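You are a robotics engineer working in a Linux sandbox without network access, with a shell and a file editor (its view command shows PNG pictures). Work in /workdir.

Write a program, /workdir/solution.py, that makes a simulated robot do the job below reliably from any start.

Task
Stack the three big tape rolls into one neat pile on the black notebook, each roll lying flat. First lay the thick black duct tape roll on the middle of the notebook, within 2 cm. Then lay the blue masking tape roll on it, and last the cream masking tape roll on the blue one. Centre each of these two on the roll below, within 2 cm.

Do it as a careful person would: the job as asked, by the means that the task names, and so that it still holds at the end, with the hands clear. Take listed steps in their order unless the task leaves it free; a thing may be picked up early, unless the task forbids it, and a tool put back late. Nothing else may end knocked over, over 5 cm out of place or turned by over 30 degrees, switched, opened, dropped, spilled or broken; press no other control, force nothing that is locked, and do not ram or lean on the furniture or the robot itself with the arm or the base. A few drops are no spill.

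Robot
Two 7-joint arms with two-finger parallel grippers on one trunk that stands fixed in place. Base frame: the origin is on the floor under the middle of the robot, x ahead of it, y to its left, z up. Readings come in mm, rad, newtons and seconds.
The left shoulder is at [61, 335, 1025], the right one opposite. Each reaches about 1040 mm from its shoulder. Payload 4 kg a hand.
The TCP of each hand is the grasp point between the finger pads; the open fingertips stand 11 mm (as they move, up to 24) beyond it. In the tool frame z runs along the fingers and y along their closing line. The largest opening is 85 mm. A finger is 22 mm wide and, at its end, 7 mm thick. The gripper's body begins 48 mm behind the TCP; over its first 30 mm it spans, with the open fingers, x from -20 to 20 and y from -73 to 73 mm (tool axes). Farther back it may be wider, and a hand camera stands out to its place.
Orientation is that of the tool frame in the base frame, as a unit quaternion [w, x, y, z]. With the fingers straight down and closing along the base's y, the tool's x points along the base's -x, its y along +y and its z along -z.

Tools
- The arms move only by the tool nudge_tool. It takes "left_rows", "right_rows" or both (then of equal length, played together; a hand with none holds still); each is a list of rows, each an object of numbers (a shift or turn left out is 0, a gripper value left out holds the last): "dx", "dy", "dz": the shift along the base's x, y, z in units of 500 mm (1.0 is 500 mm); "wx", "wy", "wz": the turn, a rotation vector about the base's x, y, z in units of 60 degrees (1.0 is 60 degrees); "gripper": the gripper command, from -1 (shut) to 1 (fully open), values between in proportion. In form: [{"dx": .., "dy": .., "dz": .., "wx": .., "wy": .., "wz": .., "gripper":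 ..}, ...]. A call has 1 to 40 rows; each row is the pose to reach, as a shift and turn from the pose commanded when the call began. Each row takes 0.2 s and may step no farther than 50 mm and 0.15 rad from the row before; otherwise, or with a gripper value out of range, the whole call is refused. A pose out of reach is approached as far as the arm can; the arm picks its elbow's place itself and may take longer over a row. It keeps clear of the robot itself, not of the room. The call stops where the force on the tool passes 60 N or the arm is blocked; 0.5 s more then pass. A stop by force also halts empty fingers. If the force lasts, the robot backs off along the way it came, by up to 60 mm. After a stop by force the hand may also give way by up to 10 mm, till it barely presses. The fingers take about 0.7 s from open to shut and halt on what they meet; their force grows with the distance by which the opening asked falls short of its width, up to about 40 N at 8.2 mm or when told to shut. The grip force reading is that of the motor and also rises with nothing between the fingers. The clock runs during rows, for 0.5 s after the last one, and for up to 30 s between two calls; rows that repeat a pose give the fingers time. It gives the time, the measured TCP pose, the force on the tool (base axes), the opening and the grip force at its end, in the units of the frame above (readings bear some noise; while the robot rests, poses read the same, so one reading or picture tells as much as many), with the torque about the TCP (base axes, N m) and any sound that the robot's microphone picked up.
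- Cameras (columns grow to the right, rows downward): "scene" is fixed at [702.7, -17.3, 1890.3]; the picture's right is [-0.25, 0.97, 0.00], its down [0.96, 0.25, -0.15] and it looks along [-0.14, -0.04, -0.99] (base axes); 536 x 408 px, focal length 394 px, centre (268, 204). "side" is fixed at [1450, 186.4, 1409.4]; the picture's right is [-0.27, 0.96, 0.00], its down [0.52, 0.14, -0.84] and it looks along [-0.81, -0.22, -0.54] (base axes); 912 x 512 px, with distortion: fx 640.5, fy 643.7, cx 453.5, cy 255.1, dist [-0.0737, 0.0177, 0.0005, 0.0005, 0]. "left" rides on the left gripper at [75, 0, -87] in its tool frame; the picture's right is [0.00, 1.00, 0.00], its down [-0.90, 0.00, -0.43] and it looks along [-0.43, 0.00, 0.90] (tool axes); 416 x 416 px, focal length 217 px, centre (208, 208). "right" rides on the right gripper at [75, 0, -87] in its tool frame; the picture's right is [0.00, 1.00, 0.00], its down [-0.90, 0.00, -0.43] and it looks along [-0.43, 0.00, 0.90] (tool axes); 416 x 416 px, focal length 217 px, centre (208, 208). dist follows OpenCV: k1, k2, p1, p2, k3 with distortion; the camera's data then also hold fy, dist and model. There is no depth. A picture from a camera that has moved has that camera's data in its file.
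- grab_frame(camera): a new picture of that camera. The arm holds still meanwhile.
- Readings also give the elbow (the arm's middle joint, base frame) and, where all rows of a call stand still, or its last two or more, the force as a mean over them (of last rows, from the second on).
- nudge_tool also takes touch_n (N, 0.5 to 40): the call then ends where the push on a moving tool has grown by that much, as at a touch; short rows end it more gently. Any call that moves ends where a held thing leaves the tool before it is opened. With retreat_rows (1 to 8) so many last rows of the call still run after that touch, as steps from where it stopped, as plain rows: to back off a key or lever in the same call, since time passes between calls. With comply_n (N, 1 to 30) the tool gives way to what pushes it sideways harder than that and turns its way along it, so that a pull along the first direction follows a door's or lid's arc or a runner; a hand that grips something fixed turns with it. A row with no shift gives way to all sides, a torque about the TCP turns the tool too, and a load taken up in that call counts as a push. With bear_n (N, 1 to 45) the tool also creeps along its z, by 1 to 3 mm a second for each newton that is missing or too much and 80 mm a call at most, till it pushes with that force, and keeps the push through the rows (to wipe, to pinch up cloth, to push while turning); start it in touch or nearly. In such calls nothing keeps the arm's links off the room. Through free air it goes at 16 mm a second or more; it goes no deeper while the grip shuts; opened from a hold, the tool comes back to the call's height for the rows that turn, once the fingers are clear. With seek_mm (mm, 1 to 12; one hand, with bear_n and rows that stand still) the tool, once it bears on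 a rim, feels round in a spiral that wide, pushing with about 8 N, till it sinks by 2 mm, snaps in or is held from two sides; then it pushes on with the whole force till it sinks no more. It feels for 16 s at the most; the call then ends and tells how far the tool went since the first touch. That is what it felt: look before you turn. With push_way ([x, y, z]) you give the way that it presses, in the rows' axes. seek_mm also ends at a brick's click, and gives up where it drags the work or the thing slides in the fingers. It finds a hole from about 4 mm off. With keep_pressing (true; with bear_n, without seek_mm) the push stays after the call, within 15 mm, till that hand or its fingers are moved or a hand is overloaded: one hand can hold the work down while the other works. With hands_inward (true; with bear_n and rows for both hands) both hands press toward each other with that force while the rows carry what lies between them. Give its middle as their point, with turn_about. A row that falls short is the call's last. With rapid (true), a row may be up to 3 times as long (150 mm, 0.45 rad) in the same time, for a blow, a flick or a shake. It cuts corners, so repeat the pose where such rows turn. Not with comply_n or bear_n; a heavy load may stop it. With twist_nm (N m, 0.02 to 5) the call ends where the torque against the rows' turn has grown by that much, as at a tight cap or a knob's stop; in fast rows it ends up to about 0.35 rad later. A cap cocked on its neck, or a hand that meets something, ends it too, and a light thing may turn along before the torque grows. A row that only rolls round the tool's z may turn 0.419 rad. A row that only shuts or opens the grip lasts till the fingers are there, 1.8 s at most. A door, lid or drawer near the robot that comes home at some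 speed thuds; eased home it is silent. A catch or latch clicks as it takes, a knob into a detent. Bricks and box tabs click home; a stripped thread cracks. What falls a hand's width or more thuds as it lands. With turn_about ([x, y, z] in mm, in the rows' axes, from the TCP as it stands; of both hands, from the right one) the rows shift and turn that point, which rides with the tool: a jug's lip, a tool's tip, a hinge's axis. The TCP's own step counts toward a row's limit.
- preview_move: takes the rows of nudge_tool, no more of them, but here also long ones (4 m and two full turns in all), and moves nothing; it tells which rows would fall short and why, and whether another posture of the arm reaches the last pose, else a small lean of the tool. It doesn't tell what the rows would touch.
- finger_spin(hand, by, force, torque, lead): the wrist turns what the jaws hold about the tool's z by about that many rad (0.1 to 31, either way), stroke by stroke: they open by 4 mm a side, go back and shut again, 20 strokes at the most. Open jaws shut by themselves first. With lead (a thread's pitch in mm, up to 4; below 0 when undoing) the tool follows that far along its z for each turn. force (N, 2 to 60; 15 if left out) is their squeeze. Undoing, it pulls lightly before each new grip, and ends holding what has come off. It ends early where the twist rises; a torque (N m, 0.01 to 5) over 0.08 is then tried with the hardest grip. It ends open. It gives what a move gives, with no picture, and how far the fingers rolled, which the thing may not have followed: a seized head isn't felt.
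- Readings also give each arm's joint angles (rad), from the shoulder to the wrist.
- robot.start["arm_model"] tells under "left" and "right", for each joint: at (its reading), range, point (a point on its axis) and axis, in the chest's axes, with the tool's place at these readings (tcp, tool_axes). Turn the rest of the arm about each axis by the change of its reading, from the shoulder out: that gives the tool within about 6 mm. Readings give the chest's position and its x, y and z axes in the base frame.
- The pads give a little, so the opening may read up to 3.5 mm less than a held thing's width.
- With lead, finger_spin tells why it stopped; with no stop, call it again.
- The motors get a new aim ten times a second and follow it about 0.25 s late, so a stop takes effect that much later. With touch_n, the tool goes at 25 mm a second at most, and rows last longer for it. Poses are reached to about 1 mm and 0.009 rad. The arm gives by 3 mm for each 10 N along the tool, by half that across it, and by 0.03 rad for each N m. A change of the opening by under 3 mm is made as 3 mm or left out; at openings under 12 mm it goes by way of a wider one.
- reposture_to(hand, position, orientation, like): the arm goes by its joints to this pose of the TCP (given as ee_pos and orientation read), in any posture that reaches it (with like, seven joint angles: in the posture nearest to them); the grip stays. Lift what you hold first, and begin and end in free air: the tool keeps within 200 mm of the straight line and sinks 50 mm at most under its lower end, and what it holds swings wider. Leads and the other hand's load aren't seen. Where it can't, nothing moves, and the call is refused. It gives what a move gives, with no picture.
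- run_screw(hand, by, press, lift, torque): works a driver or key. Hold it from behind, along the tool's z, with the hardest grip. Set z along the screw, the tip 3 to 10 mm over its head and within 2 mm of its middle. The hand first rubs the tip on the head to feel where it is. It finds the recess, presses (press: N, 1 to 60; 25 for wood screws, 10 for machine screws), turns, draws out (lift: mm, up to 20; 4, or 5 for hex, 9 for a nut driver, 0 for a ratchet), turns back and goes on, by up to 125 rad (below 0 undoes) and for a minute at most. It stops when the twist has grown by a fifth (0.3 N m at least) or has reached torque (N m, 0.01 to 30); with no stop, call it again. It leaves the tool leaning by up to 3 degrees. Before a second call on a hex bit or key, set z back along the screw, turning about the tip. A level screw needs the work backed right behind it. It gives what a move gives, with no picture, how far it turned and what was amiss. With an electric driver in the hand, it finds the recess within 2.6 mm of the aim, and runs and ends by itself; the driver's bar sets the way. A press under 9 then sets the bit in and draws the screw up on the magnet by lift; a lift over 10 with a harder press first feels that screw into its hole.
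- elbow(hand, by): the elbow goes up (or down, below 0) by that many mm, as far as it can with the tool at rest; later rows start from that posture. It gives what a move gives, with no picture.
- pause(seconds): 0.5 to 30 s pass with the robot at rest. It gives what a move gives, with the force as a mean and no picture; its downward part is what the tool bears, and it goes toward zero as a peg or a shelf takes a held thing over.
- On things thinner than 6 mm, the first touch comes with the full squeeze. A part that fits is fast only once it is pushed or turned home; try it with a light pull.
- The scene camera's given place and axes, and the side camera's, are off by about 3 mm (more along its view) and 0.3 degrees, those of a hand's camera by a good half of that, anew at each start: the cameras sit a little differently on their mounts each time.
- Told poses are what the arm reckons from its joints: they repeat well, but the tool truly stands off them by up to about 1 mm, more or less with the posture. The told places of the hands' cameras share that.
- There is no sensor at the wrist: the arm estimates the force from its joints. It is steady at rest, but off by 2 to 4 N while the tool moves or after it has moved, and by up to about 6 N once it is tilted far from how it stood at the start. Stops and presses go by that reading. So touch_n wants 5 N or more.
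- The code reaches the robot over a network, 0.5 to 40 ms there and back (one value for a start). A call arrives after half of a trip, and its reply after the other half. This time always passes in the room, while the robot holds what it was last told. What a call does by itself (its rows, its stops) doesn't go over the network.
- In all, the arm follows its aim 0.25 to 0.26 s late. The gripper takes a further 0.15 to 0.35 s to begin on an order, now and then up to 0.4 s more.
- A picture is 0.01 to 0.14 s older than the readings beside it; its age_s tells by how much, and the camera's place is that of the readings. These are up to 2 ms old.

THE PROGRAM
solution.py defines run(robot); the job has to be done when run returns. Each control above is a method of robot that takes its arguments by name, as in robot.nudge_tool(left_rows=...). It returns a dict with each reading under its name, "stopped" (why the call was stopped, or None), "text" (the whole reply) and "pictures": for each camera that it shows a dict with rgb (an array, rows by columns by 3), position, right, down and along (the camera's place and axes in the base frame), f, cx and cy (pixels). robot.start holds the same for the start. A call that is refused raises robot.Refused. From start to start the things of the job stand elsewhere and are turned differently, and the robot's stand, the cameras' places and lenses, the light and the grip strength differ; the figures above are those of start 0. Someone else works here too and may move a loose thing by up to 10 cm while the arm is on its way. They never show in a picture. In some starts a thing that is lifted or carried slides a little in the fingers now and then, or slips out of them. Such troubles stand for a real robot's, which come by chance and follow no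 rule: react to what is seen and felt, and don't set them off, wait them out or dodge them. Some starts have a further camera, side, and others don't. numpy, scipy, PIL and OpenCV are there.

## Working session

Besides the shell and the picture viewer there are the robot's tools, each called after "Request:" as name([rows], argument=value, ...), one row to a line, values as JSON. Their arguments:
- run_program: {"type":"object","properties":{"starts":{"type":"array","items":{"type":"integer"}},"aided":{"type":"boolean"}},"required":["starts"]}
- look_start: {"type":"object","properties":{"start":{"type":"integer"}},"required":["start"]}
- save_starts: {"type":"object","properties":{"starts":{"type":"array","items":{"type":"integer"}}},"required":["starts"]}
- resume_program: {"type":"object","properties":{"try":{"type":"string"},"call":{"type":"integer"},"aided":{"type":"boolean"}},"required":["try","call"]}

Start 0 reads:
clock: 0.0
left_ee_pos: [538.6, 73.4, 1032.0]
left_orientation: [0.0, 0.0, 1.0, 0.0]
left_wrist_force: [0.0, 0.0, 0.0]
left_ft_torque: [0.0, 0.0, 0.0]
left_gripper_width: 85.1
left_grasp_force: 0.0
left_joint angles: [0.267, 0.621, -0.447, 1.093, 0.255, 1.478, 2.478]
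left_elbow: [295.9, 271.8, 1369.0]
right_ee_pos: [441.9, -316.0, 1042.7]
right_orientation: [0.0, 0.001, 1.0, 0.0]
right_wrist_force: [0.0, 0.0, 0.0]
right_ft_torque: [0.0, 0.0, 0.0]
right_gripper_width: 85.1
right_grasp_force: 0.1
right_joint angles: [-0.873, 0.668, -1.588, 1.628, 0.668, 1.538, 2.393]
right_elbow: [214.9, -534.1, 1359.2]
chest position: [-0.2, 0.0, 1024.9]
chest axes: [[1.0, -0.0002, 0.0], [0.0002, 1.0, 0.0], [0.0, 0.0, 1.0]]
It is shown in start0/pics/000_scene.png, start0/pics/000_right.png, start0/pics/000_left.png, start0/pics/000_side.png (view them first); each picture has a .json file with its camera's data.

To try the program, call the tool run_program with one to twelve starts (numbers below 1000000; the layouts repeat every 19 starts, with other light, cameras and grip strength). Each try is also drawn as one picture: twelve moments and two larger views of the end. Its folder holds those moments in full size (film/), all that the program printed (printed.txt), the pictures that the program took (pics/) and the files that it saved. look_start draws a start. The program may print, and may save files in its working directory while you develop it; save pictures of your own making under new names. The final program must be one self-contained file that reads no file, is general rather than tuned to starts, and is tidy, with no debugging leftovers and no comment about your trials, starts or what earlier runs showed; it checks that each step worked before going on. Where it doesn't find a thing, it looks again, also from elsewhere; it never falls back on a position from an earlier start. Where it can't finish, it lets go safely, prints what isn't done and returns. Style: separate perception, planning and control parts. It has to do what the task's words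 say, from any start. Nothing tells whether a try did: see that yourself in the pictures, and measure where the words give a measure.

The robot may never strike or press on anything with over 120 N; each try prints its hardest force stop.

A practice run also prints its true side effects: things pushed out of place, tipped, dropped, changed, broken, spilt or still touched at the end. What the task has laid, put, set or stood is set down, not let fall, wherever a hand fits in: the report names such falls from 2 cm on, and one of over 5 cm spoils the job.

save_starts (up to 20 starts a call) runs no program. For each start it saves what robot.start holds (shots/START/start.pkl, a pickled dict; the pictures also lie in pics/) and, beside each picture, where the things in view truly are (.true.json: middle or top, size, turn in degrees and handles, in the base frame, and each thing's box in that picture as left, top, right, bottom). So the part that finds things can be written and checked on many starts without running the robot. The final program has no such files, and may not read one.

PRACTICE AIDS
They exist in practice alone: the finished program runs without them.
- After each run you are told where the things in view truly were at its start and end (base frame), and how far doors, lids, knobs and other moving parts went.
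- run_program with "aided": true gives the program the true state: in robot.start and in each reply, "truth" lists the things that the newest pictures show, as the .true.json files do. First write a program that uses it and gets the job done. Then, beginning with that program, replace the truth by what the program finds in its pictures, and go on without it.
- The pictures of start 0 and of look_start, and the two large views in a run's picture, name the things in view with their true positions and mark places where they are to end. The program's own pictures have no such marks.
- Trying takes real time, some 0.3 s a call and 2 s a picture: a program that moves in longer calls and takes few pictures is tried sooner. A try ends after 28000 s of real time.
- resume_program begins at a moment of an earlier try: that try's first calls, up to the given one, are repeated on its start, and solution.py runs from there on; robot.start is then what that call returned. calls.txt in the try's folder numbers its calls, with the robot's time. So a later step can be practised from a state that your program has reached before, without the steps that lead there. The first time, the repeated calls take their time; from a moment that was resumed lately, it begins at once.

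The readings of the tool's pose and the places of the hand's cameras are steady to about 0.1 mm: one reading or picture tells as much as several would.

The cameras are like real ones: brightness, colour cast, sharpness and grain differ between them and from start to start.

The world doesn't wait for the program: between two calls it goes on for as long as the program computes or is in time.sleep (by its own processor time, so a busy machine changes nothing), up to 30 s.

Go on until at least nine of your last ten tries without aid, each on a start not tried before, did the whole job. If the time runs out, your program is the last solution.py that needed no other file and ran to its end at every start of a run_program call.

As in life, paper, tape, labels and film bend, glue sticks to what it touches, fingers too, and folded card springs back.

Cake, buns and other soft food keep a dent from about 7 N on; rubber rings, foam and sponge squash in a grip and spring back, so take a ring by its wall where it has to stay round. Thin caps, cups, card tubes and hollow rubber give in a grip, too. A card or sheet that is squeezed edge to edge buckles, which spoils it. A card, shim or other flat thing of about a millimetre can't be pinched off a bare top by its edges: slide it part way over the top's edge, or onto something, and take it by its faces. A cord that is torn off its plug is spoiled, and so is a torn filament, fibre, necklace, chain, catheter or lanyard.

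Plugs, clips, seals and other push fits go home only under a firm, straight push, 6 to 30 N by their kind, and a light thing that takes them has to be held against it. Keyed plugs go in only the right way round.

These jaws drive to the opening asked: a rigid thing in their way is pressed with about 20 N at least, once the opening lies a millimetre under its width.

```bash
cd /workdir; ls -laR . | head -50; cat start0/pics/*.json; nproc; python3 -c "import numpy, scipy, cv2, PIL; print(numpy.__version__, scipy.__version__, cv2.__version__)"; python3 --version
```

```text
.:
total 16
drwxr-xr-x  4 agent agent 4096 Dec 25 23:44 .
drwxr-xr-x 22 root  root  4096 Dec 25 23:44 ..
drwxr-xr-x  2 agent agent 4096 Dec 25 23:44 pics
drwxr-xr-x  3 agent agent 4096 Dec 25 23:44 start0

./pics:
total 8
drwxr-xr-x 2 agent agent 4096 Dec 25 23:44 .
drwxr-xr-x 4 agent agent 4096 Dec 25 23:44 ..

./start0:
total 12
drwxr-xr-x 3 agent agent 4096 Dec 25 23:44 .
drwxr-xr-x 4 agent agent 4096 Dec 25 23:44 ..
drwxr-xr-x 2 agent agent 4096 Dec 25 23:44 pics

./start0/pics:
total 1436
drwxr-xr-x 2 agent agent   4096 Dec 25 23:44 .
drwxr-xr-x 3 agent agent   4096 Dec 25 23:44 ..
-rw-r--r-- 1 agent agent    194 Jan  1  1970 000_left.json
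-rw-r--r-- 1 agent agent 261332 Jan  1  1970 000_left.png
-rw-r--r-- 1 agent agent    196 Jan  1  1970 000_right.json
-rw-r--r-- 1 agent agent 234203 Jan  1  1970 000_right.png
-rw-r--r-- 1 agent agent    196 Jan  1  1970 000_scene.json
-rw-r--r-- 1 agent agent 343443 Jan  1  1970 000_scene.png
-rw-r--r-- 1 agent agent    275 Jan  1  1970 000_side.json
-rw-r--r-- 1 agent agent 599285 Jan  1  1970 000_side.png
{"position": [464.0, 73.8, 1118.9], "right": [0.0022, 1.0, -0.0014], "down": [0.9035, -0.0012, 0.4285], "along": [0.4285, -0.0022, -0.9035], "f": 216.7, "cx": 208.0, "cy": 208.0, "age_s": 0.072}{"position": [367.4, -315.5, 1129.8], "right": [0.0035, 1.0, -0.0007], "down": [0.9037, -0.0029, 0.4283], "along": [0.4283, -0.0021, -0.9037], "f": 216.7, "cx": 208.0, "cy": 208.0, "age_s": 0.088}{"position": [702.7, -17.3, 1890.3], "right": [-0.2503, 0.9682, 0.0], "down": [0.9579, 0.2476, -0.1453], "along": [-0.1407, -0.0364, -0.9894], "f": 394.4, "cx": 268.0, "cy": 204.0, "age_s": 0.086}{"position": [1450.0, 186.4, 1409.4], "right": [-0.2655, 0.9641, 0.0], "down": [0.5159, 0.1421, -0.8448], "along": [-0.8145, -0.2243, -0.5351], "f": 640.5, "cx": 453.5, "cy": 255.1, "fy": 643.7, "dist": [-0.0737, 0.0177, 0.0005, 0.0005, 0], "model": "radial", "age_s": 0.089}2
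2.3.5 1.16.1 4.12.0
Python 3.13.15
```

View /workdir/start0/pics/000_scene.png

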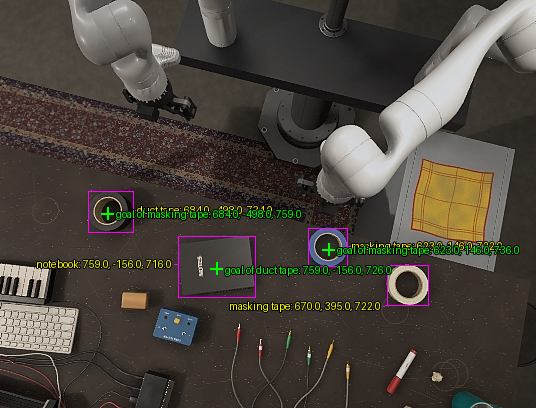

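View /workdir/start0/pics/000_side.png

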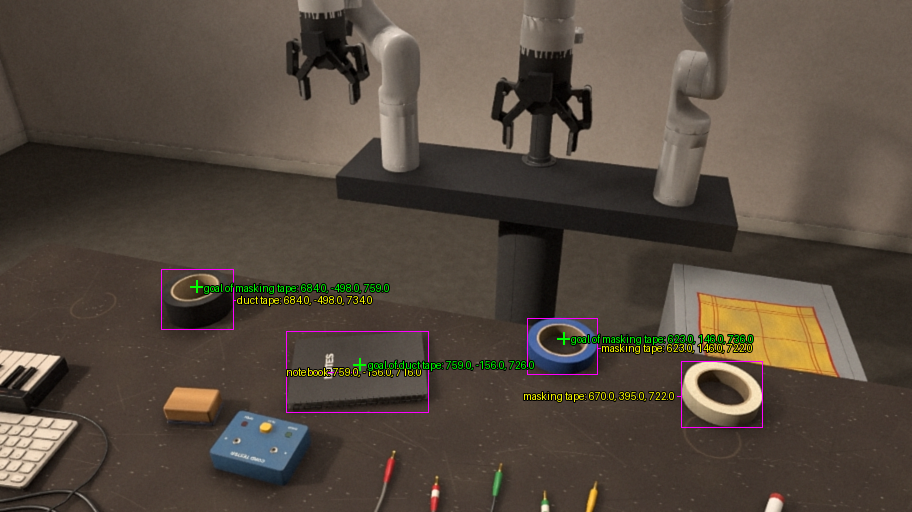

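View /workdir/start0/pics/000_left.png

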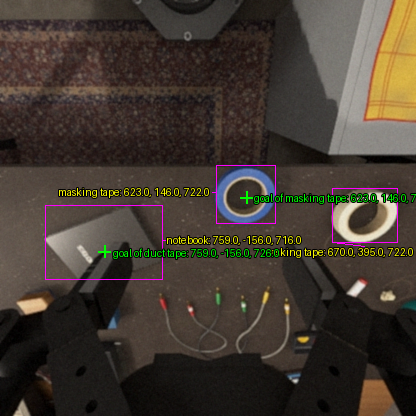

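View /workdir/start0/pics/000_right.png

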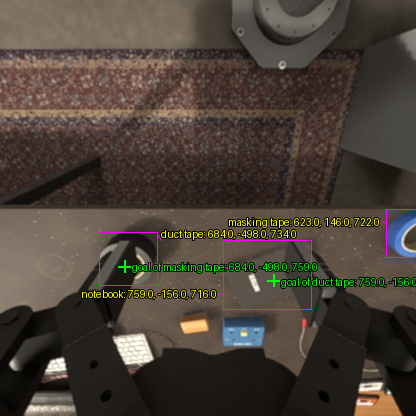

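Request:
save_starts(starts=[0,1,2,3,4,5,6,7,8,9,10,11,12,13,14,15,16,17,18,19])

```text
shots/0: start.pkl, pics/000_scene.true.json, pics/000_right.true.json, pics/000_left.true.json, pics/000_side.true.json
shots/1: start.pkl, pics/000_scene.true.json, pics/000_right.true.json, pics/000_left.true.json, pics/000_side.true.json
shots/2: start.pkl, pics/000_scene.true.json, pics/000_right.true.json, pics/000_left.true.json, pics/000_side.true.json
shots/3: start.pkl, pics/000_scene.true.json, pics/000_right.true.json, pics/000_left.true.json, pics/000_side.true.json
shots/4: start.pkl, pics/000_scene.true.json, pics/000_right.true.json, pics/000_left.true.json, pics/000_side.true.json
shots/5: start.pkl, pics/000_scene.true.json, pics/000_right.true.json, pics/000_left.true.json, pics/000_side.true.json
shots/6: start.pkl, pics/000_scene.true.json, pics/000_right.true.json, pics/000_left.true.json, pics/000_side.true.json
shots/7: start.pkl, pics/000_scene.true.json, pics/000_right.true.json, pics/000_left.true.json, pics/000_side.true.json
shots/8: start.pkl, pics/000_scene.true.json, pics/000_right.true.json, pics/000_left.true.json, pics/000_side.true.json
shots/9: start.pkl, pics/000_scene.true.json, pics/000_right.true.json, pics/000_left.true.json, pics/000_side.true.json
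shots/10: start.pkl, pics/000_scene.true.json, pics/000_right.true.json, pics/000_left.true.json, pics/000_side.true.json
shots/11: start.pkl, pics/000_scene.true.json, pics/000_right.true.json, pics/000_left.true.json, pics/000_side.true.json
shots/12: start.pkl, pics/000_scene.true.json, pics/000_right.true.json, pics/000_left.true.json, pics/000_side.true.json
shots/13: start.pkl, pics/000_scene.true.json, pics/000_right.true.json, pics/000_left.true.json, pics/000_side.true.json
shots/14: start.pkl, pics/000_scene.true.json, pics/000_right.true.json, pics/000_left.true.json, pics/000_side.true.json
shots/15: start.pkl, pics/000_scene.true.json, pics/000_right.true.json, pics/000_left.true.json, pics/000_side.true.json
shots/16: start.pkl, pics/000_scene.true.json, pics/000_right.true.json, pics/000_left.true.json, pics/000_side.true.json
shots/17: start.pkl, pics/000_scene.true.json, pics/000_right.true.json, pics/000_left.true.json, pics/000_side.true.json
shots/18: start.pkl, pics/000_scene.true.json, pics/000_right.true.json, pics/000_left.true.json, pics/000_side.true.json
shots/19: start.pkl, pics/000_scene.true.json, pics/000_right.true.json, pics/000_left.true.json, pics/000_side.true.json
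```

```bash
cd /workdir; ls -R shots/0; cat shots/0/pics/000_scene.true.json; echo; python3 -c "
import pickle
s=pickle.load(open('shots/0/start.pkl','rb'))
for k,v in s.items():
    if k=='pictures':
        for c,p in v.items(): print(c,{a:(b if a!='rgb' else (b.shape,b.dtype)) for a,b in p.items()})
    else: print(k,repr(v))
"
```

```text
shots/0:
pics
start.pkl

shots/0/pics:
000_left.json
000_left.png
000_left.true.json
000_right.json
000_right.png
000_right.true.json
000_scene.json
000_scene.png
000_scene.true.json
000_side.json
000_side.png
000_side.true.json
{"time_s": 0.0, "things": [{"name": "duct tape", "centre": [684.0, -498.0, 734.0], "size": [115.0, 115.0, 48.0], "yaw": -47.0, "tilt": 0, "foot_top_z": [710.0, 758.0], "box": [88, 191, 133, 232]}, {"name": "notebook", "centre": [759.0, -156.0, 716.0], "size": [155.0, 210.0, 13.0], "yaw": -158.0, "tilt": 0, "foot_top_z": [710.0, 723.0], "box": [178, 236, 255, 297]}, {"name": "masking tape", "centre": [623.0, 146.0, 722.0], "size": [112.0, 112.0, 25.0], "yaw": -105.0, "tilt": 0, "foot_top_z": [710.0, 735.0], "box": [308, 228, 347, 266]}, {"name": "masking tape", "centre": [670.0, 395.0, 722.0], "size": [112.0, 112.0, 25.0], "yaw": -61.0, "tilt": 0, "foot_top_z": [710.0, 735.0], "box": [387, 265, 428, 305]}]}
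stopped None
text 'clock: 0.0\nleft_ee_pos: [538.6, 73.4, 1032.0]\nleft_orientation: [0.0, 0.0, 1.0, 0.0]\nleft_wrist_force: [0.0, 0.0, 0.0]\nleft_ft_torque: [0.0, 0.0, 0.0]\nleft_gripper_width: 85.1\nleft_grasp_force: 0.0\nleft_joint angles: [0.267, 0.621, -0.447, 1.093, 0.255, 1.478, 2.478]\nleft_elbow: [295.9, 271.8, 1369.0]\nright_ee_pos: [441.9, -316.0, 1042.7]\nright_orientation: [0.0, 0.001, 1.0, 0.0]\nright_wrist_force: [0.0, 0.0, 0.0]\nright_ft_torque: [0.0, 0.0, 0.0]\nright_gripper_width: 85.1\nright_grasp_force: 0.1\nright_joint angles: [-0.873, 0.668, -1.588, 1.628, 0.668, 1.538, 2.393]\nright_elbow: [214.9, -534.1, 1359.2]\nchest position: [-0.2, 0.0, 1024.9]\nchest axes: [[1.0, -0.0002, 0.0], [0.0002, 1.0, 0.0], [0.0, 0.0, 1.0]]'
clock 0.0
left_ee_pos [538.6, 73.4, 1032.0]
left_orientation [0.0, 0.0, 1.0, 0.0]
left_wrist_force [0.0, 0.0, 0.0]
left_ft_torque [0.0, 0.0, 0.0]
left_gripper_width 85.1
left_grasp_force 0.0
left_joint angles [0.267, 0.621, -0.447, 1.093, 0.255, 1.478, 2.478]
left_elbow [295.9, 271.8, 1369.0]
right_ee_pos [441.9, -316.0, 1042.7]
right_orientation [0.0, 0.001, 1.0, 0.0]
right_wrist_force [0.0, 0.0, 0.0]
right_ft_torque [0.0, 0.0, 0.0]
right_gripper_width 85.1
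right_grasp_force 0.1
right_joint angles [-0.873, 0.668, -1.588, 1.628, 0.668, 1.538, 2.393]
right_elbow [214.9, -534.1, 1359.2]
chest position [-0.2, 0.0, 1024.9]
chest axes [[1.0, -0.0002, 0.0], [0.0002, 1.0, 0.0], [0.0, 0.0, 1.0]]
scene {'position': array([ 702.7,  -17.3, 1890.3]), 'right': array([-0.2503,  0.9682,  0.    ]), 'down': array([ 0.9579,  0.2476, -0.1453]), 'along': array([-0.1407, -0.0364, -0.9894]), 'f': 394.4, 'cx': 268.0, 'cy': 204.0, 'age_s': 0.086, 'rgb': ((408, 536, 3), dtype('uint8'))}
right {'position': array([ 367.4, -315.5, 1129.8]), 'right': array([ 3.5e-03,  1.0e+00, -7.0e-04]), 'down': array([ 0.9037, -0.0029,  0.4283]), 'along': array([ 0.4283, -0.0021, -0.9037]), 'f': 216.7, 'cx': 208.0, 'cy': 208.0, 'age_s': 0.088, 'rgb': ((416, 416, 3), dtype('uint8'))}
left {'position': array([ 464. ,   73.8, 1118.9]), 'right': array([ 0.0022,  1.    , -0.0014]), 'down': array([ 0.9035, -0.0012,  0.4285]), 'along': array([ 0.4285, -0.0022, -0.9035]), 'f': 216.7, 'cx': 208.0, 'cy': 208.0, 'age_s': 0.072, 'rgb': ((416, 416, 3), dtype('uint8'))}
side {'position': array([1450. ,  186.4, 1409.4]), 'right': array([-0.2655,  0.9641,  0.    ]), 'down': array([ 0.5159,  0.1421, -0.8448]), 'along': array([-0.8145, -0.2243, -0.5351]), 'f': 640.5, 'cx': 453.5, 'cy': 255.1, 'fy': 643.7, 'dist': array([-0.0737,  0.0177,  0.0005,  0.0005,  0.    ]), 'model': 'radial', 'age_s': 0.089, 'rgb': ((512, 912, 3), dtype('uint8'))}
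arm_model {'left': {'at': [0.26756, 0.62134, -0.44715, 1.09223, 0.25534, 1.47899, 2.47854], 'range': [[-3.05433, 3.05433], [-2.19911, 2.19911], [-3.05433, 3.05433], [0.03491, 2.53073], [-3.05433, 3.05433], [-2.04204, 2.04204], [-3.05433, 3.05433]], 'point': [[60.0, 330.0, -128.4], [61.4, 335.2, 0.0], [181.2, 309.0, 171.1], [295.6, 271.6, 343.7], [455.5, 138.9, 326.3], [538.5, 73.8, 316.6], [538.4, 73.6, 149.2]], 'axis': [[0.0, 0.0, -1.0], [0.2643, 0.9644, 0.0], [0.5614, -0.1538, 0.8131], [0.5775, 0.7766, -0.2517], [0.7847, -0.6131, -0.0913], [0.6156, 0.788, -0.0003], [0.0001, -0.0004, -1.0]], 'slides': [False, False, False, False, False, False, False], 'tcp': [538.5, 73.6, 7.1], 'tool_axes': [[-1.0, 0.0, -0.0001], [0.0, 1.0, -0.0004], [0.0001, -0.0004, -1.0]]}, 'right': {'at': [-0.87249, 0.66864, -1.58842, 1.62752, 0.66864, 1.53694, 2.39285], 'range': [[-3.05433, 3.05433], [-2.19911, 2.19911], [-3.05433, 3.05433], [0.03491, 2.53073], [-3.05433, 3.05433], [-2.04204, 2.04204], [-3.05433, 3.05433]], 'point': [[60.0, -330.0, -128.4], [55.9, -333.5, 0.0], [134.8, -437.4, 165.1], [215.4, -533.6, 334.1], [364.9, -388.2, 331.1], [442.4, -316.1, 327.5], [442.3, -315.9, 160.0]], 'axis': [[0.0, 0.0, 1.0], [0.7659, 0.6429, 0.0], [-0.3985, 0.4748, -0.7847], [-0.5179, 0.5896, 0.6198], [-0.7331, -0.6793, 0.0336], [-0.6797, 0.7335, 0.0003], [0.0, -0.0004, 1.0]], 'slides': [False, False, False, False, False, False, False], 'tcp': [442.3, -315.9, 18.0], 'tool_axes': [[-1.0, 0.0015, 0.0], [0.0015, 1.0, 0.0004], [0.0, 0.0004, -1.0]]}}
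```

```bash
cd /workdir; cat > ov.py <<'E'
import pickle, json, numpy as np, cv2, glob, sys
from PIL import Image
for i in range(20):
    s=pickle.load(open(f'shots/{i}/start.pkl','rb'))
    print(i, s['left_ee_pos'], s['right_ee_pos'], s['left_orientation'], s['right_orientation'], s['chest position'], [k for k in ('scene','side','left','right') if k in s or k in s.get('pictures',{})], s['scene']['position'], s['scene']['f'], s['scene']['rgb'].shape, s['left']['f'], s['left']['rgb'].shape)
    seen={}
    for f in glob.glob(f'shots/{i}/pics/*.true.json'):
        for t in json.load(open(f))['things']:
            seen[(t['name'],tuple(t['centre']))]=t
    for t in seen.values(): print('     ',t['name'],t['centre'],t['size'],t['yaw'],t['tilt'],t['foot_top_z'])
E
python3 ov.py
python3 -c "
import pickle, numpy as np
from PIL import Image
for g in range(4):
    ims=[pickle.load(open(f'shots/{i}/start.pkl','rb'))['scene']['rgb'] for i in range(g*6,min(20,g*6+6))]
    W=Image.new('RGB',(536*3,408*2))
    for k,im in enumerate(ims): W.paste(Image.fromarray(im),((k%3)*536,(k//3)*408))
    W.save(f'pics/ov{g}.png')
"
```

```text
Traceback (most recent call last):
  File "/workdir/ov.py", line 5, in <module>
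    print(i, s['left_ee_pos'], s['right_ee_pos'], s['left_orientation'], s['right_orientation'], s['chest position'], [k for k in ('scene','side','left','right') if k in s or k in s.get('pictures',{})], s['scene']['position'], s['scene']['f'], s['scene']['rgb'].shape, s['left']['f'], s['left']['rgb'].shape)
                                                                                                                                                                                                           ~^^^^^^^^^
KeyError: 'scene'
Traceback (most recent call last):
  File "<string>", line 5, in <module>
    ims=[pickle.load(open(f'shots/{i}/start.pkl','rb'))['scene']['rgb'] for i in range(g*6,min(20,g*6+6))]
         ~~~~~~~~~~~~~~~~~~~~~~~~~~~~~~~~~~~~~~~~~~~~~~^^^^^^^^^
KeyError: 'scene'
```

```bash
cd /workdir; cat > ov.py <<'E'
import pickle, json, numpy as np, cv2, glob, sys
from PIL import Image
for i in range(20):
    s=pickle.load(open(f'shots/{i}/start.pkl','rb')); P=s['pictures']
    print(i, s['left_ee_pos'], s['right_ee_pos'], s['left_orientation'], s['right_orientation'], s['chest position'], list(P), P['scene']['position'], P['scene']['f'], P['scene']['rgb'].shape, P['left']['f'], P['left']['rgb'].shape, 'dist' in P['scene'], 'dist' in P['left'])
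    seen={}
    for f in glob.glob(f'shots/{i}/pics/*.true.json'):
        for t in json.load(open(f))['things']:
            seen[(t['name'],tuple(t['centre']))]=t
    for t in seen.values(): print('     ',t['name'],t['centre'],t['size'],t['yaw'],t['tilt'],t['foot_top_z'])
E
python3 ov.py
python3 -c "
import pickle, numpy as np
from PIL import Image
for g in range(4):
    ims=[pickle.load(open(f'shots/{i}/start.pkl','rb'))['pictures']['scene']['rgb'] for i in range(g*6,min(20,g*6+6))]
    W=Image.new('RGB',(536*3,408*2))
    for k,im in enumerate(ims): W.paste(Image.fromarray(im),((k%3)*536,(k//3)*408))
    W.save(f'pics/ov{g}.png')
"
```

```text
0 [538.6, 73.4, 1032.0] [441.9, -316.0, 1042.7] [0.0, 0.0, 1.0, 0.0] [0.0, 0.001, 1.0, 0.0] [-0.2, 0.0, 1024.9] ['scene', 'right', 'left', 'side'] [ 702.7  -17.3 1890.3] 394.4 (408, 536, 3) 216.7 (416, 416, 3) False False
      duct tape [684.0, -498.0, 734.0] [115.0, 115.0, 48.0] -47.0 0 [710.0, 758.0]
      notebook [759.0, -156.0, 716.0] [155.0, 210.0, 13.0] -158.0 0 [710.0, 723.0]
      masking tape [623.0, 146.0, 722.0] [112.0, 112.0, 25.0] -105.0 0 [710.0, 735.0]
      masking tape [670.0, 395.0, 722.0] [112.0, 112.0, 25.0] -61.0 0 [710.0, 735.0]
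1 [505.4, 200.1, 1041.6] [553.6, -326.8, 942.0] [0.001, 0.001, 1.0, 0.0] [0.001, 0.001, 1.0, 0.001] [-0.1, 0.1, 1024.7] ['scene', 'right', 'left', 'side'] [ 673.8   42.7 1743.2] 387.4 (408, 536, 3) 216.7 (416, 416, 3) False False
      duct tape [590.0, -304.0, 734.0] [115.0, 115.0, 48.0] 103.0 0 [710.0, 758.0]
      notebook [702.0, -48.0, 716.0] [155.0, 210.0, 13.0] -116.0 0 [710.0, 723.0]
      masking tape [577.0, 169.0, 722.0] [112.0, 112.0, 25.0] 28.0 0 [710.0, 735.0]
      masking tape [697.0, 328.0, 722.0] [112.0, 112.0, 25.0] -84.0 0 [710.0, 735.0]
      felt cleaning block [860.0, -255.0, 726.0] [70.0, 45.0, 32.0] -78.0 0 [710.0, 742.0]Traceback (most recent call last):
  File "/workdir/ov.py", line 10, in <module>
    for t in seen.values(): print('     ',t['name'],t['centre'],t['size'],t['yaw'],t['tilt'],t['foot_top_z'])
                                                                ~^^^^^^^^
KeyError: 'size'
```

```bash
cd /workdir; sed -i "s/for t in seen.values(): print.*/for t in seen.values(): print('     ',{k:v for k,v in t.items() if k!='box'}.values())/" ov.py; python3 ov.py | sed 's/dict_values//'
```

```text
0 [538.6, 73.4, 1032.0] [441.9, -316.0, 1042.7] [0.0, 0.0, 1.0, 0.0] [0.0, 0.001, 1.0, 0.0] [-0.2, 0.0, 1024.9] ['scene', 'right', 'left', 'side'] [ 702.7  -17.3 1890.3] 394.4 (408, 536, 3) 216.7 (416, 416, 3) False False
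      (['duct tape', [684.0, -498.0, 734.0], [115.0, 115.0, 48.0], -47.0, 0, [710.0, 758.0]])
      (['notebook', [759.0, -156.0, 716.0], [155.0, 210.0, 13.0], -158.0, 0, [710.0, 723.0]])
      (['masking tape', [623.0, 146.0, 722.0], [112.0, 112.0, 25.0], -105.0, 0, [710.0, 735.0]])
      (['masking tape', [670.0, 395.0, 722.0], [112.0, 112.0, 25.0], -61.0, 0, [710.0, 735.0]])
1 [505.4, 200.1, 1041.6] [553.6, -326.8, 942.0] [0.001, 0.001, 1.0, 0.0] [0.001, 0.001, 1.0, 0.001] [-0.1, 0.1, 1024.7] ['scene', 'right', 'left', 'side'] [ 673.8   42.7 1743.2] 387.4 (408, 536, 3) 216.7 (416, 416, 3) False False
      (['duct tape', [590.0, -304.0, 734.0], [115.0, 115.0, 48.0], 103.0, 0, [710.0, 758.0]])
      (['notebook', [702.0, -48.0, 716.0], [155.0, 210.0, 13.0], -116.0, 0, [710.0, 723.0]])
      (['masking tape', [577.0, 169.0, 722.0], [112.0, 112.0, 25.0], 28.0, 0, [710.0, 735.0]])
      (['masking tape', [697.0, 328.0, 722.0], [112.0, 112.0, 25.0], -84.0, 0, [710.0, 735.0]])
      (['felt cleaning block', [860.0, -255.0, 726.0], [70.0, 45.0, 32.0], -78.0, 0, [710.0, 742.0]])
      (['low c piano key', [876.0, -522.0, 734.0], [[853.0, -526.0, 738.0]], 'turns', [0.14, -0.99, 0.0], [927.0, -515.0, 734.0], -0.0, [0.0, 4.0]])
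      (['test button', [882.0, -120.0, 746.0], [[882.0, -120.0, 748.0]], 'slides', [0.0, 0.0, -1.0], -0.0, [0.0, 2.0]])
      (['low d piano key', [875.0, -545.0, 734.0], [[856.0, -547.0, 738.0]], 'turns', [0.14, -0.99, 0.0], [931.0, -537.0, 734.0], -0.0, [0.0, 4.0]])
      (['low c sharp piano key', [898.0, -531.0, 739.0], [[884.0, -533.0, 745.0]], 'turns', [0.14, -0.99, 0.0], [929.0, -526.0, 734.0], -0.0, [0.0, 4.0]])
2 [529.3, 122.6, 981.8] [511.9, -362.0, 998.0] [0.0, 0.0, 1.0, 0.0] [0.001, 0.0, 1.0, 0.0] [0.0, 0.0, 1024.8] ['scene', 'right', 'left', 'side'] [ 809.  -168.2 1803.5] 405.7 (408, 536, 3) 216.7 (416, 416, 3) False False
      (['duct tape', [741.0, -444.0, 734.0], [115.0, 115.0, 48.0], 14.0, 0, [710.0, 758.0]])
      (['notebook', [599.0, -175.0, 716.0], [155.0, 210.0, 13.0], 93.0, 0, [710.0, 723.0]])
      (['masking tape', [622.0, 134.0, 722.0], [112.0, 112.0, 25.0], -23.0, 0, [710.0, 735.0]])
      (['masking tape', [747.0, 280.0, 722.0], [112.0, 112.0, 25.0], 0.0, 0, [710.0, 735.0]])
      (['felt cleaning block', [796.0, -250.0, 726.0], [70.0, 45.0, 32.0], -78.0, 0, [710.0, 742.0]])
      (['plain spare plug', [861.0, 151.0, 714.0], [9.0, 9.0, 39.0], -87.0, 90, [710.0, 719.0]])
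      (['test button', [818.0, -115.0, 746.0], [[818.0, -115.0, 748.0]], 'slides', [0.0, 0.0, -1.0], -0.0, [0.0, 2.0]])
      (['plain spare plug', [857.0, 273.0, 714.0], [9.0, 9.0, 39.0], -96.0, 90, [710.0, 719.0]])
3 [529.3, 123.4, 1004.3] [360.9, -693.9, 981.3] [0.0, 0.0, 1.0, 0.0] [0.0, 0.0, 1.0, 0.0] [0.1, -0.0, 1024.7] ['scene', 'right', 'left', 'side'] [ 827.2 -179.4 1975.6] 339.2 (408, 536, 3) 216.7 (416, 416, 3) False False
      (['duct tape', [833.0, -471.0, 734.0], [115.0, 115.0, 48.0], 164.0, 0, [710.0, 758.0]])
      (['notebook', [692.0, -92.0, 716.0], [155.0, 210.0, 13.0], 35.0, 0, [710.0, 723.0]])
      (['masking tape', [640.0, 152.0, 722.0], [112.0, 112.0, 25.0], 67.0, 0, [710.0, 735.0]])
      (['masking tape', [762.0, 432.0, 722.0], [112.0, 112.0, 25.0], -97.0, 0, [710.0, 735.0]])
4 [572.3, 287.8, 963.1] [515.8, -172.8, 1009.6] [-0.001, -0.001, 1.0, 0.0] [0.0, 0.001, 1.0, 0.0] [-0.1, 0.0, 1025.0] ['scene', 'right', 'left', 'side'] [ 928.    28.6 1808.4] 396.1 (408, 536, 3) 216.7 (416, 416, 3) False False
      (['duct tape', [688.0, -330.0, 734.0], [115.0, 115.0, 48.0], -96.0, 0, [710.0, 758.0]])
      (['notebook', [773.0, 97.0, 716.0], [155.0, 210.0, 13.0], -91.0, 0, [710.0, 723.0]])
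      (['masking tape', [648.0, 330.0, 722.0], [112.0, 112.0, 25.0], -76.0, 0, [710.0, 735.0]])
      (['masking tape', [736.0, 519.0, 722.0], [112.0, 112.0, 25.0], -17.0, 0, [710.0, 735.0]])
      (['plain spare plug', [907.0, 323.0, 714.0], [9.0, 9.0, 39.0], -96.0, 90, [710.0, 719.0]])
      (['plain spare plug', [912.0, 201.0, 714.0], [9.0, 9.0, 39.0], -87.0, 90, [710.0, 719.0]])
      (['banded spare plug', [939.0, 268.0, 714.0], [9.0, 9.0, 39.0], -80.0, 90, [710.0, 719.0]])
5 [493.4, 228.6, 989.2] [390.1, -668.0, 994.1] [0.001, -0.001, 1.0, 0.0] [0.001, 0.001, 1.0, 0.0] [0.1, 0.1, 1024.8] ['scene', 'right', 'left', 'side'] [1022.8 -139.7 1940.6] 359.1 (408, 536, 3) 216.7 (416, 416, 3) False False
      (['duct tape', [796.0, -395.0, 734.0], [115.0, 115.0, 48.0], 86.0, 0, [710.0, 758.0]])
      (['notebook', [732.0, -31.0, 716.0], [155.0, 210.0, 13.0], -149.0, 0, [710.0, 723.0]])
      (['masking tape', [647.0, 170.0, 722.0], [112.0, 112.0, 25.0], -90.0, 0, [710.0, 735.0]])
      (['masking tape', [664.0, 519.0, 722.0], [112.0, 112.0, 25.0], 139.0, 0, [710.0, 735.0]])
6 [509.6, 187.9, 1006.5] [563.5, -275.3, 979.1] [-0.001, 0.0, 1.0, 0.0] [0.001, 0.0, 1.0, 0.001] [-0.0, 0.1, 1024.8] ['scene', 'right', 'left', 'side'] [ 927.1   34.9 1876.1] 411.4 (408, 536, 3) 216.7 (416, 416, 3) False False
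      (['duct tape', [797.0, -394.0, 734.0], [115.0, 115.0, 48.0], 45.0, 0, [710.0, 758.0]])
      (['notebook', [711.0, 40.0, 716.0], [155.0, 210.0, 13.0], -136.0, 0, [710.0, 723.0]])
      (['masking tape', [689.0, 265.0, 722.0], [112.0, 112.0, 25.0], -41.0, 0, [710.0, 735.0]])
      (['masking tape', [713.0, 493.0, 722.0], [112.0, 112.0, 25.0], -167.0, 0, [710.0, 735.0]])
      (['felt cleaning block', [886.0, -200.0, 726.0], [70.0, 45.0, 32.0], -78.0, 0, [710.0, 742.0]])
7 [516.7, 167.0, 973.1] [551.9, -298.6, 943.2] [-0.001, 0.0, 1.0, 0.0] [0.0, -0.001, 1.0, 0.0] [0.2, 0.2, 1024.8] ['scene', 'right', 'left', 'side'] [ 617.3  442.3 1828.8] 306.6 (408, 536, 3) 216.7 (416, 416, 3) False False
      (['duct tape', [638.0, -423.0, 734.0], [115.0, 115.0, 48.0], -123.0, 0, [710.0, 758.0]])
      (['notebook', [749.0, -36.0, 716.0], [155.0, 210.0, 13.0], -175.0, 0, [710.0, 723.0]])
      (['masking tape', [650.0, 305.0, 722.0], [112.0, 112.0, 25.0], 6.0, 0, [710.0, 735.0]])
      (['masking tape', [726.0, 519.0, 722.0], [112.0, 112.0, 25.0], -60.0, 0, [710.0, 735.0]])
      (['felt cleaning block', [910.0, -253.0, 726.0], [70.0, 45.0, 32.0], -78.0, 0, [710.0, 742.0]])
8 [457.2, 39.5, 968.0] [485.9, -472.8, 1044.3] [-0.001, 0.001, 1.0, 0.0] [0.001, -0.001, 1.0, -0.001] [-0.2, 0.0, 1024.8] ['scene', 'right', 'left', 'side'] [ 899.7 -141.9 1762.9] 423.3 (408, 536, 3) 216.7 (416, 416, 3) False False
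      (['duct tape', [605.0, -552.0, 734.0], [115.0, 115.0, 48.0], -16.0, 0, [710.0, 758.0]])
      (['notebook', [658.0, -191.0, 716.0], [155.0, 210.0, 13.0], 178.0, 0, [710.0, 723.0]])
      (['masking tape', [589.0, 103.0, 722.0], [112.0, 112.0, 25.0], 97.0, 0, [710.0, 735.0]])
      (['masking tape', [756.0, 208.0, 722.0], [112.0, 112.0, 25.0], -84.0, 0, [710.0, 735.0]])
9 [527.7, 129.1, 984.6] [459.2, -386.8, 1026.0] [0.0, 0.001, 1.0, 0.0] [-0.001, 0.001, 1.0, 0.0] [0.1, 0.2, 1024.9] ['scene', 'right', 'left', 'side'] [ 725.7 -301.8 1908.9] 349.7 (408, 536, 3) 216.7 (416, 416, 3) False False
      (['duct tape', [596.0, -565.0, 734.0], [115.0, 115.0, 48.0], -48.0, 0, [710.0, 758.0]])
      (['notebook', [643.0, -97.0, 716.0], [155.0, 210.0, 13.0], 177.0, 0, [710.0, 723.0]])
      (['masking tape', [606.0, 118.0, 722.0], [112.0, 112.0, 25.0], 171.0, 0, [710.0, 735.0]])
      (['masking tape', [636.0, 455.0, 722.0], [112.0, 112.0, 25.0], 143.0, 0, [710.0, 735.0]])
      (['plain spare plug', [862.0, 101.0, 714.0], [9.0, 9.0, 39.0], -87.0, 90, [710.0, 719.0]])
      (['plain spare plug', [857.0, 223.0, 714.0], [9.0, 9.0, 39.0], -96.0, 90, [710.0, 719.0]])
10 [519.6, 159.4, 978.9] [585.0, -225.4, 943.6] [0.0, 0.0, 1.0, -0.001] [0.001, 0.0, 1.0, 0.0] [0.2, 0.2, 1025.0] ['scene', 'right', 'left', 'side'] [ 989.1  312.2 2091.1] 560.5 (408, 536, 3) 216.7 (416, 416, 3) False False
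      (['duct tape', [632.0, -350.0, 734.0], [115.0, 115.0, 48.0], -15.0, 0, [710.0, 758.0]])
      (['notebook', [683.0, -106.0, 716.0], [155.0, 210.0, 13.0], 41.0, 0, [710.0, 723.0]])
      (['masking tape', [681.0, 276.0, 722.0], [112.0, 112.0, 25.0], 64.0, 0, [710.0, 735.0]])
      (['masking tape', [709.0, 445.0, 722.0], [112.0, 112.0, 25.0], -16.0, 0, [710.0, 735.0]])
      (['felt cleaning block', [910.0, -167.0, 726.0], [70.0, 45.0, 32.0], -78.0, 0, [710.0, 742.0]])
      (['test button', [932.0, -32.0, 746.0], [[932.0, -32.0, 748.0]], 'slides', [0.0, 0.0, -1.0], -0.0, [0.0, 2.0]])
11 [575.9, 241.6, 939.0] [368.7, -688.3, 992.6] [0.0, 0.0, 1.0, 0.0] [0.0, 0.0, 1.0, 0.0] [-0.0, -0.1, 1025.0] ['scene', 'right', 'left', 'side'] [ 506.1  -59.  1949.5] 466.7 (408, 536, 3) 216.7 (416, 416, 3) False False
      (['duct tape', [713.0, -417.0, 734.0], [115.0, 115.0, 48.0], -114.0, 0, [710.0, 758.0]])
      (['notebook', [707.0, -51.0, 716.0], [155.0, 210.0, 13.0], 2.0, 0, [710.0, 723.0]])
      (['masking tape', [615.0, 160.0, 722.0], [112.0, 112.0, 25.0], -178.0, 0, [710.0, 735.0]])
      (['masking tape', [676.0, 383.0, 722.0], [112.0, 112.0, 25.0], 158.0, 0, [710.0, 735.0]])
      (['plain spare plug', [861.0, 201.0, 714.0], [9.0, 9.0, 39.0], -87.0, 90, [710.0, 719.0]])
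      (['plain spare plug', [857.0, 323.0, 714.0], [9.0, 9.0, 39.0], -96.0, 90, [710.0, 719.0]])
      (['banded spare plug', [889.0, 268.0, 714.0], [9.0, 9.0, 39.0], -80.0, 90, [710.0, 719.0]])
      (['banded spare plug', [904.0, 129.0, 714.0], [9.0, 9.0, 39.0], -78.0, 90, [710.0, 719.0]])
      (['banded spare plug', [899.0, 384.0, 714.0], [9.0, 9.0, 39.0], -78.0, 90, [710.0, 719.0]])
      (['plain spare plug', [879.0, 58.0, 714.0], [9.0, 9.0, 39.0], -82.0, 90, [710.0, 719.0]])
12 [454.6, 69.1, 1028.7] [339.0, -715.2, 936.5] [0.001, 0.0, 1.0, -0.001] [0.0, 0.0, 1.0, 0.0] [-0.0, 0.2, 1024.8] ['scene', 'right', 'left', 'side'] [ 770.1 -211.2 1930.8] 377.8 (408, 536, 3) 216.7 (416, 416, 3) False False
      (['duct tape', [697.0, -491.0, 734.0], [115.0, 115.0, 48.0], -62.0, 0, [710.0, 758.0]])
      (['notebook', [744.0, -121.0, 716.0], [155.0, 210.0, 13.0], -86.0, 0, [710.0, 723.0]])
      (['masking tape', [691.0, 93.0, 722.0], [112.0, 112.0, 25.0], 104.0, 0, [710.0, 735.0]])
      (['masking tape', [744.0, 316.0, 722.0], [112.0, 112.0, 25.0], -110.0, 0, [710.0, 735.0]])
13 [535.7, 222.8, 986.4] [509.7, -189.3, 1036.7] [0.001, 0.0, 1.0, 0.0] [0.0, 0.0, 1.0, 0.0] [0.1, 0.1, 1024.9] ['scene', 'right', 'left', 'side'] [ 781.4 -124.1 1857.5] 390.5 (408, 536, 3) 216.7 (416, 416, 3) False False
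      (['duct tape', [676.0, -377.0, 734.0], [115.0, 115.0, 48.0], 2.0, 0, [710.0, 758.0]])
      (['notebook', [674.0, -64.0, 716.0], [155.0, 210.0, 13.0], 38.0, 0, [710.0, 723.0]])
      (['masking tape', [635.0, 296.0, 722.0], [112.0, 112.0, 25.0], 143.0, 0, [710.0, 735.0]])
      (['masking tape', [717.0, 559.0, 722.0], [112.0, 112.0, 25.0], 102.0, 0, [710.0, 735.0]])
14 [485.1, 246.0, 1012.1] [514.1, -176.7, 955.9] [0.0, 0.0, 1.0, 0.0] [0.001, 0.0, 1.0, 0.0] [-0.1, 0.1, 1024.7] ['scene', 'right', 'left', 'side'] [ 639.7   81.8 1799.3] 410.5 (408, 536, 3) 216.7 (416, 416, 3) False False
      (['duct tape', [633.0, -232.0, 734.0], [115.0, 115.0, 48.0], -43.0, 0, [710.0, 758.0]])
      (['notebook', [654.0, 19.0, 716.0], [155.0, 210.0, 13.0], 159.0, 0, [710.0, 723.0]])
      (['masking tape', [620.0, 220.0, 722.0], [112.0, 112.0, 25.0], -90.0, 0, [710.0, 735.0]])
      (['masking tape', [721.0, 478.0, 722.0], [112.0, 112.0, 25.0], 80.0, 0, [710.0, 735.0]])
      (['felt cleaning block', [840.0, -200.0, 726.0], [70.0, 45.0, 32.0], -78.0, 0, [710.0, 742.0]])
      (['test button', [862.0, -65.0, 746.0], [[862.0, -65.0, 748.0]], 'slides', [0.0, 0.0, -1.0], -0.0, [0.0, 2.0]])
      (['cord tester', [880.0, -65.0, 726.0], [110.0, 80.0, 32.0], -90.0, 0, [710.0, 742.0]])
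15 [532.7, 105.5, 986.0] [293.7, -740.1, 998.7] [0.0, 0.001, 1.0, 0.0] [0.0, 0.001, 1.0, 0.0] [0.0, -0.0, 1025.0] ['scene', 'right', 'left', 'side'] [ 966.4 -245.  1910.6] 371.4 (408, 536, 3) 216.7 (416, 416, 3) False False
      (['duct tape', [746.0, -594.0, 734.0], [115.0, 115.0, 48.0], -20.0, 0, [710.0, 758.0]])
      (['notebook', [714.0, -220.0, 716.0], [155.0, 210.0, 13.0], -131.0, 0, [710.0, 723.0]])
      (['masking tape', [664.0, -10.0, 722.0], [112.0, 112.0, 25.0], 95.0, 0, [710.0, 735.0]])
      (['masking tape', [833.0, 306.0, 722.0], [112.0, 112.0, 25.0], 99.0, 0, [710.0, 735.0]])
16 [527.1, 132.2, 1009.5] [346.7, -707.0, 1007.4] [0.0, 0.0, 1.0, 0.0] [0.001, 0.0, 1.0, -0.001] [-0.1, 0.1, 1024.9] ['scene', 'right', 'left', 'side'] [ 893.9  114.4 1927.1] 309.7 (408, 536, 3) 216.7 (416, 416, 3) False False
      (['duct tape', [817.0, -505.0, 734.0], [115.0, 115.0, 48.0], -23.0, 0, [710.0, 758.0]])
      (['notebook', [777.0, -119.0, 716.0], [155.0, 210.0, 13.0], -162.0, 0, [710.0, 723.0]])
      (['masking tape', [791.0, 103.0, 722.0], [112.0, 112.0, 25.0], -167.0, 0, [710.0, 735.0]])
      (['masking tape', [874.0, 366.0, 722.0], [112.0, 112.0, 25.0], 8.0, 0, [710.0, 735.0]])
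17 [528.8, 125.5, 961.6] [467.9, -277.5, 1014.7] [0.0, -0.001, 1.0, -0.001] [0.001, 0.001, 1.0, 0.001] [0.1, -0.2, 1024.8] ['scene', 'right', 'left', 'side'] [ 840.5 -162.1 1818.1] 427.1 (408, 536, 3) 216.7 (416, 416, 3) False False
      (['duct tape', [709.0, -435.0, 734.0], [115.0, 115.0, 48.0], 125.0, 0, [710.0, 758.0]])
      (['notebook', [699.0, -112.0, 716.0], [155.0, 210.0, 13.0], 7.0, 0, [710.0, 723.0]])
      (['masking tape', [749.0, 141.0, 722.0], [112.0, 112.0, 25.0], 26.0, 0, [710.0, 735.0]])
      (['masking tape', [791.0, 363.0, 722.0], [112.0, 112.0, 25.0], -73.0, 0, [710.0, 735.0]])
      (['plain spare plug', [862.0, 151.0, 714.0], [9.0, 9.0, 39.0], -87.0, 90, [710.0, 719.0]])
      (['plain spare plug', [857.0, 273.0, 714.0], [9.0, 9.0, 39.0], -96.0, 90, [710.0, 719.0]])
      (['plain spare plug', [879.0, 8.0, 714.0], [9.0, 9.0, 39.0], -82.0, 90, [710.0, 719.0]])
      (['banded spare plug', [889.0, 218.0, 714.0], [9.0, 9.0, 39.0], -80.0, 90, [710.0, 719.0]])
18 [506.9, 196.0, 1009.5] [531.1, -247.6, 999.6] [0.0, 0.0, 1.0, 0.0] [-0.001, 0.001, 1.0, 0.0] [0.1, 0.1, 1024.8] ['scene', 'right', 'left', 'side'] [ 799.7  -98.8 1874.3] 380.8 (408, 536, 3) 216.7 (416, 416, 3) False False
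      (['duct tape', [730.0, -377.0, 734.0], [115.0, 115.0, 48.0], -70.0, 0, [710.0, 758.0]])
      (['notebook', [663.0, -30.0, 716.0], [155.0, 210.0, 13.0], 136.0, 0, [710.0, 723.0]])
      (['masking tape', [616.0, 170.0, 722.0], [112.0, 112.0, 25.0], -90.0, 0, [710.0, 735.0]])
      (['masking tape', [763.0, 527.0, 722.0], [112.0, 112.0, 25.0], -95.0, 0, [710.0, 735.0]])
      (['felt cleaning block', [836.0, -250.0, 726.0], [70.0, 45.0, 32.0], -78.0, 0, [710.0, 742.0]])
      (['test button', [858.0, -115.0, 746.0], [[858.0, -115.0, 748.0]], 'slides', [0.0, 0.0, -1.0], -0.0, [0.0, 2.0]])
19 [534.0, 100.1, 991.7] [592.2, -387.6, 943.8] [0.0, 0.0, 1.0, 0.0] [0.001, 0.0, 1.0, 0.001] [0.0, 0.2, 1024.8] ['scene', 'right', 'left', 'side'] [ 825.5  271.2 1818.3] 412.0 (408, 536, 3) 216.7 (416, 416, 3) False False
      (['duct tape', [684.0, -498.0, 734.0], [115.0, 115.0, 48.0], -47.0, 0, [710.0, 758.0]])
      (['notebook', [759.0, -156.0, 716.0], [155.0, 210.0, 13.0], -158.0, 0, [710.0, 723.0]])
      (['masking tape', [623.0, 146.0, 722.0], [112.0, 112.0, 25.0], -105.0, 0, [710.0, 735.0]])
      (['masking tape', [670.0, 395.0, 722.0], [112.0, 112.0, 25.0], -61.0, 0, [710.0, 735.0]])
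      (['felt cleaning block', [910.0, -354.0, 726.0], [70.0, 45.0, 32.0], -78.0, 0, [710.0, 742.0]])
      (['test button', [932.0, -219.0, 746.0], [[932.0, -219.0, 748.0]], 'slides', [0.0, 0.0, -1.0], -0.0, [0.0, 2.0]])
```

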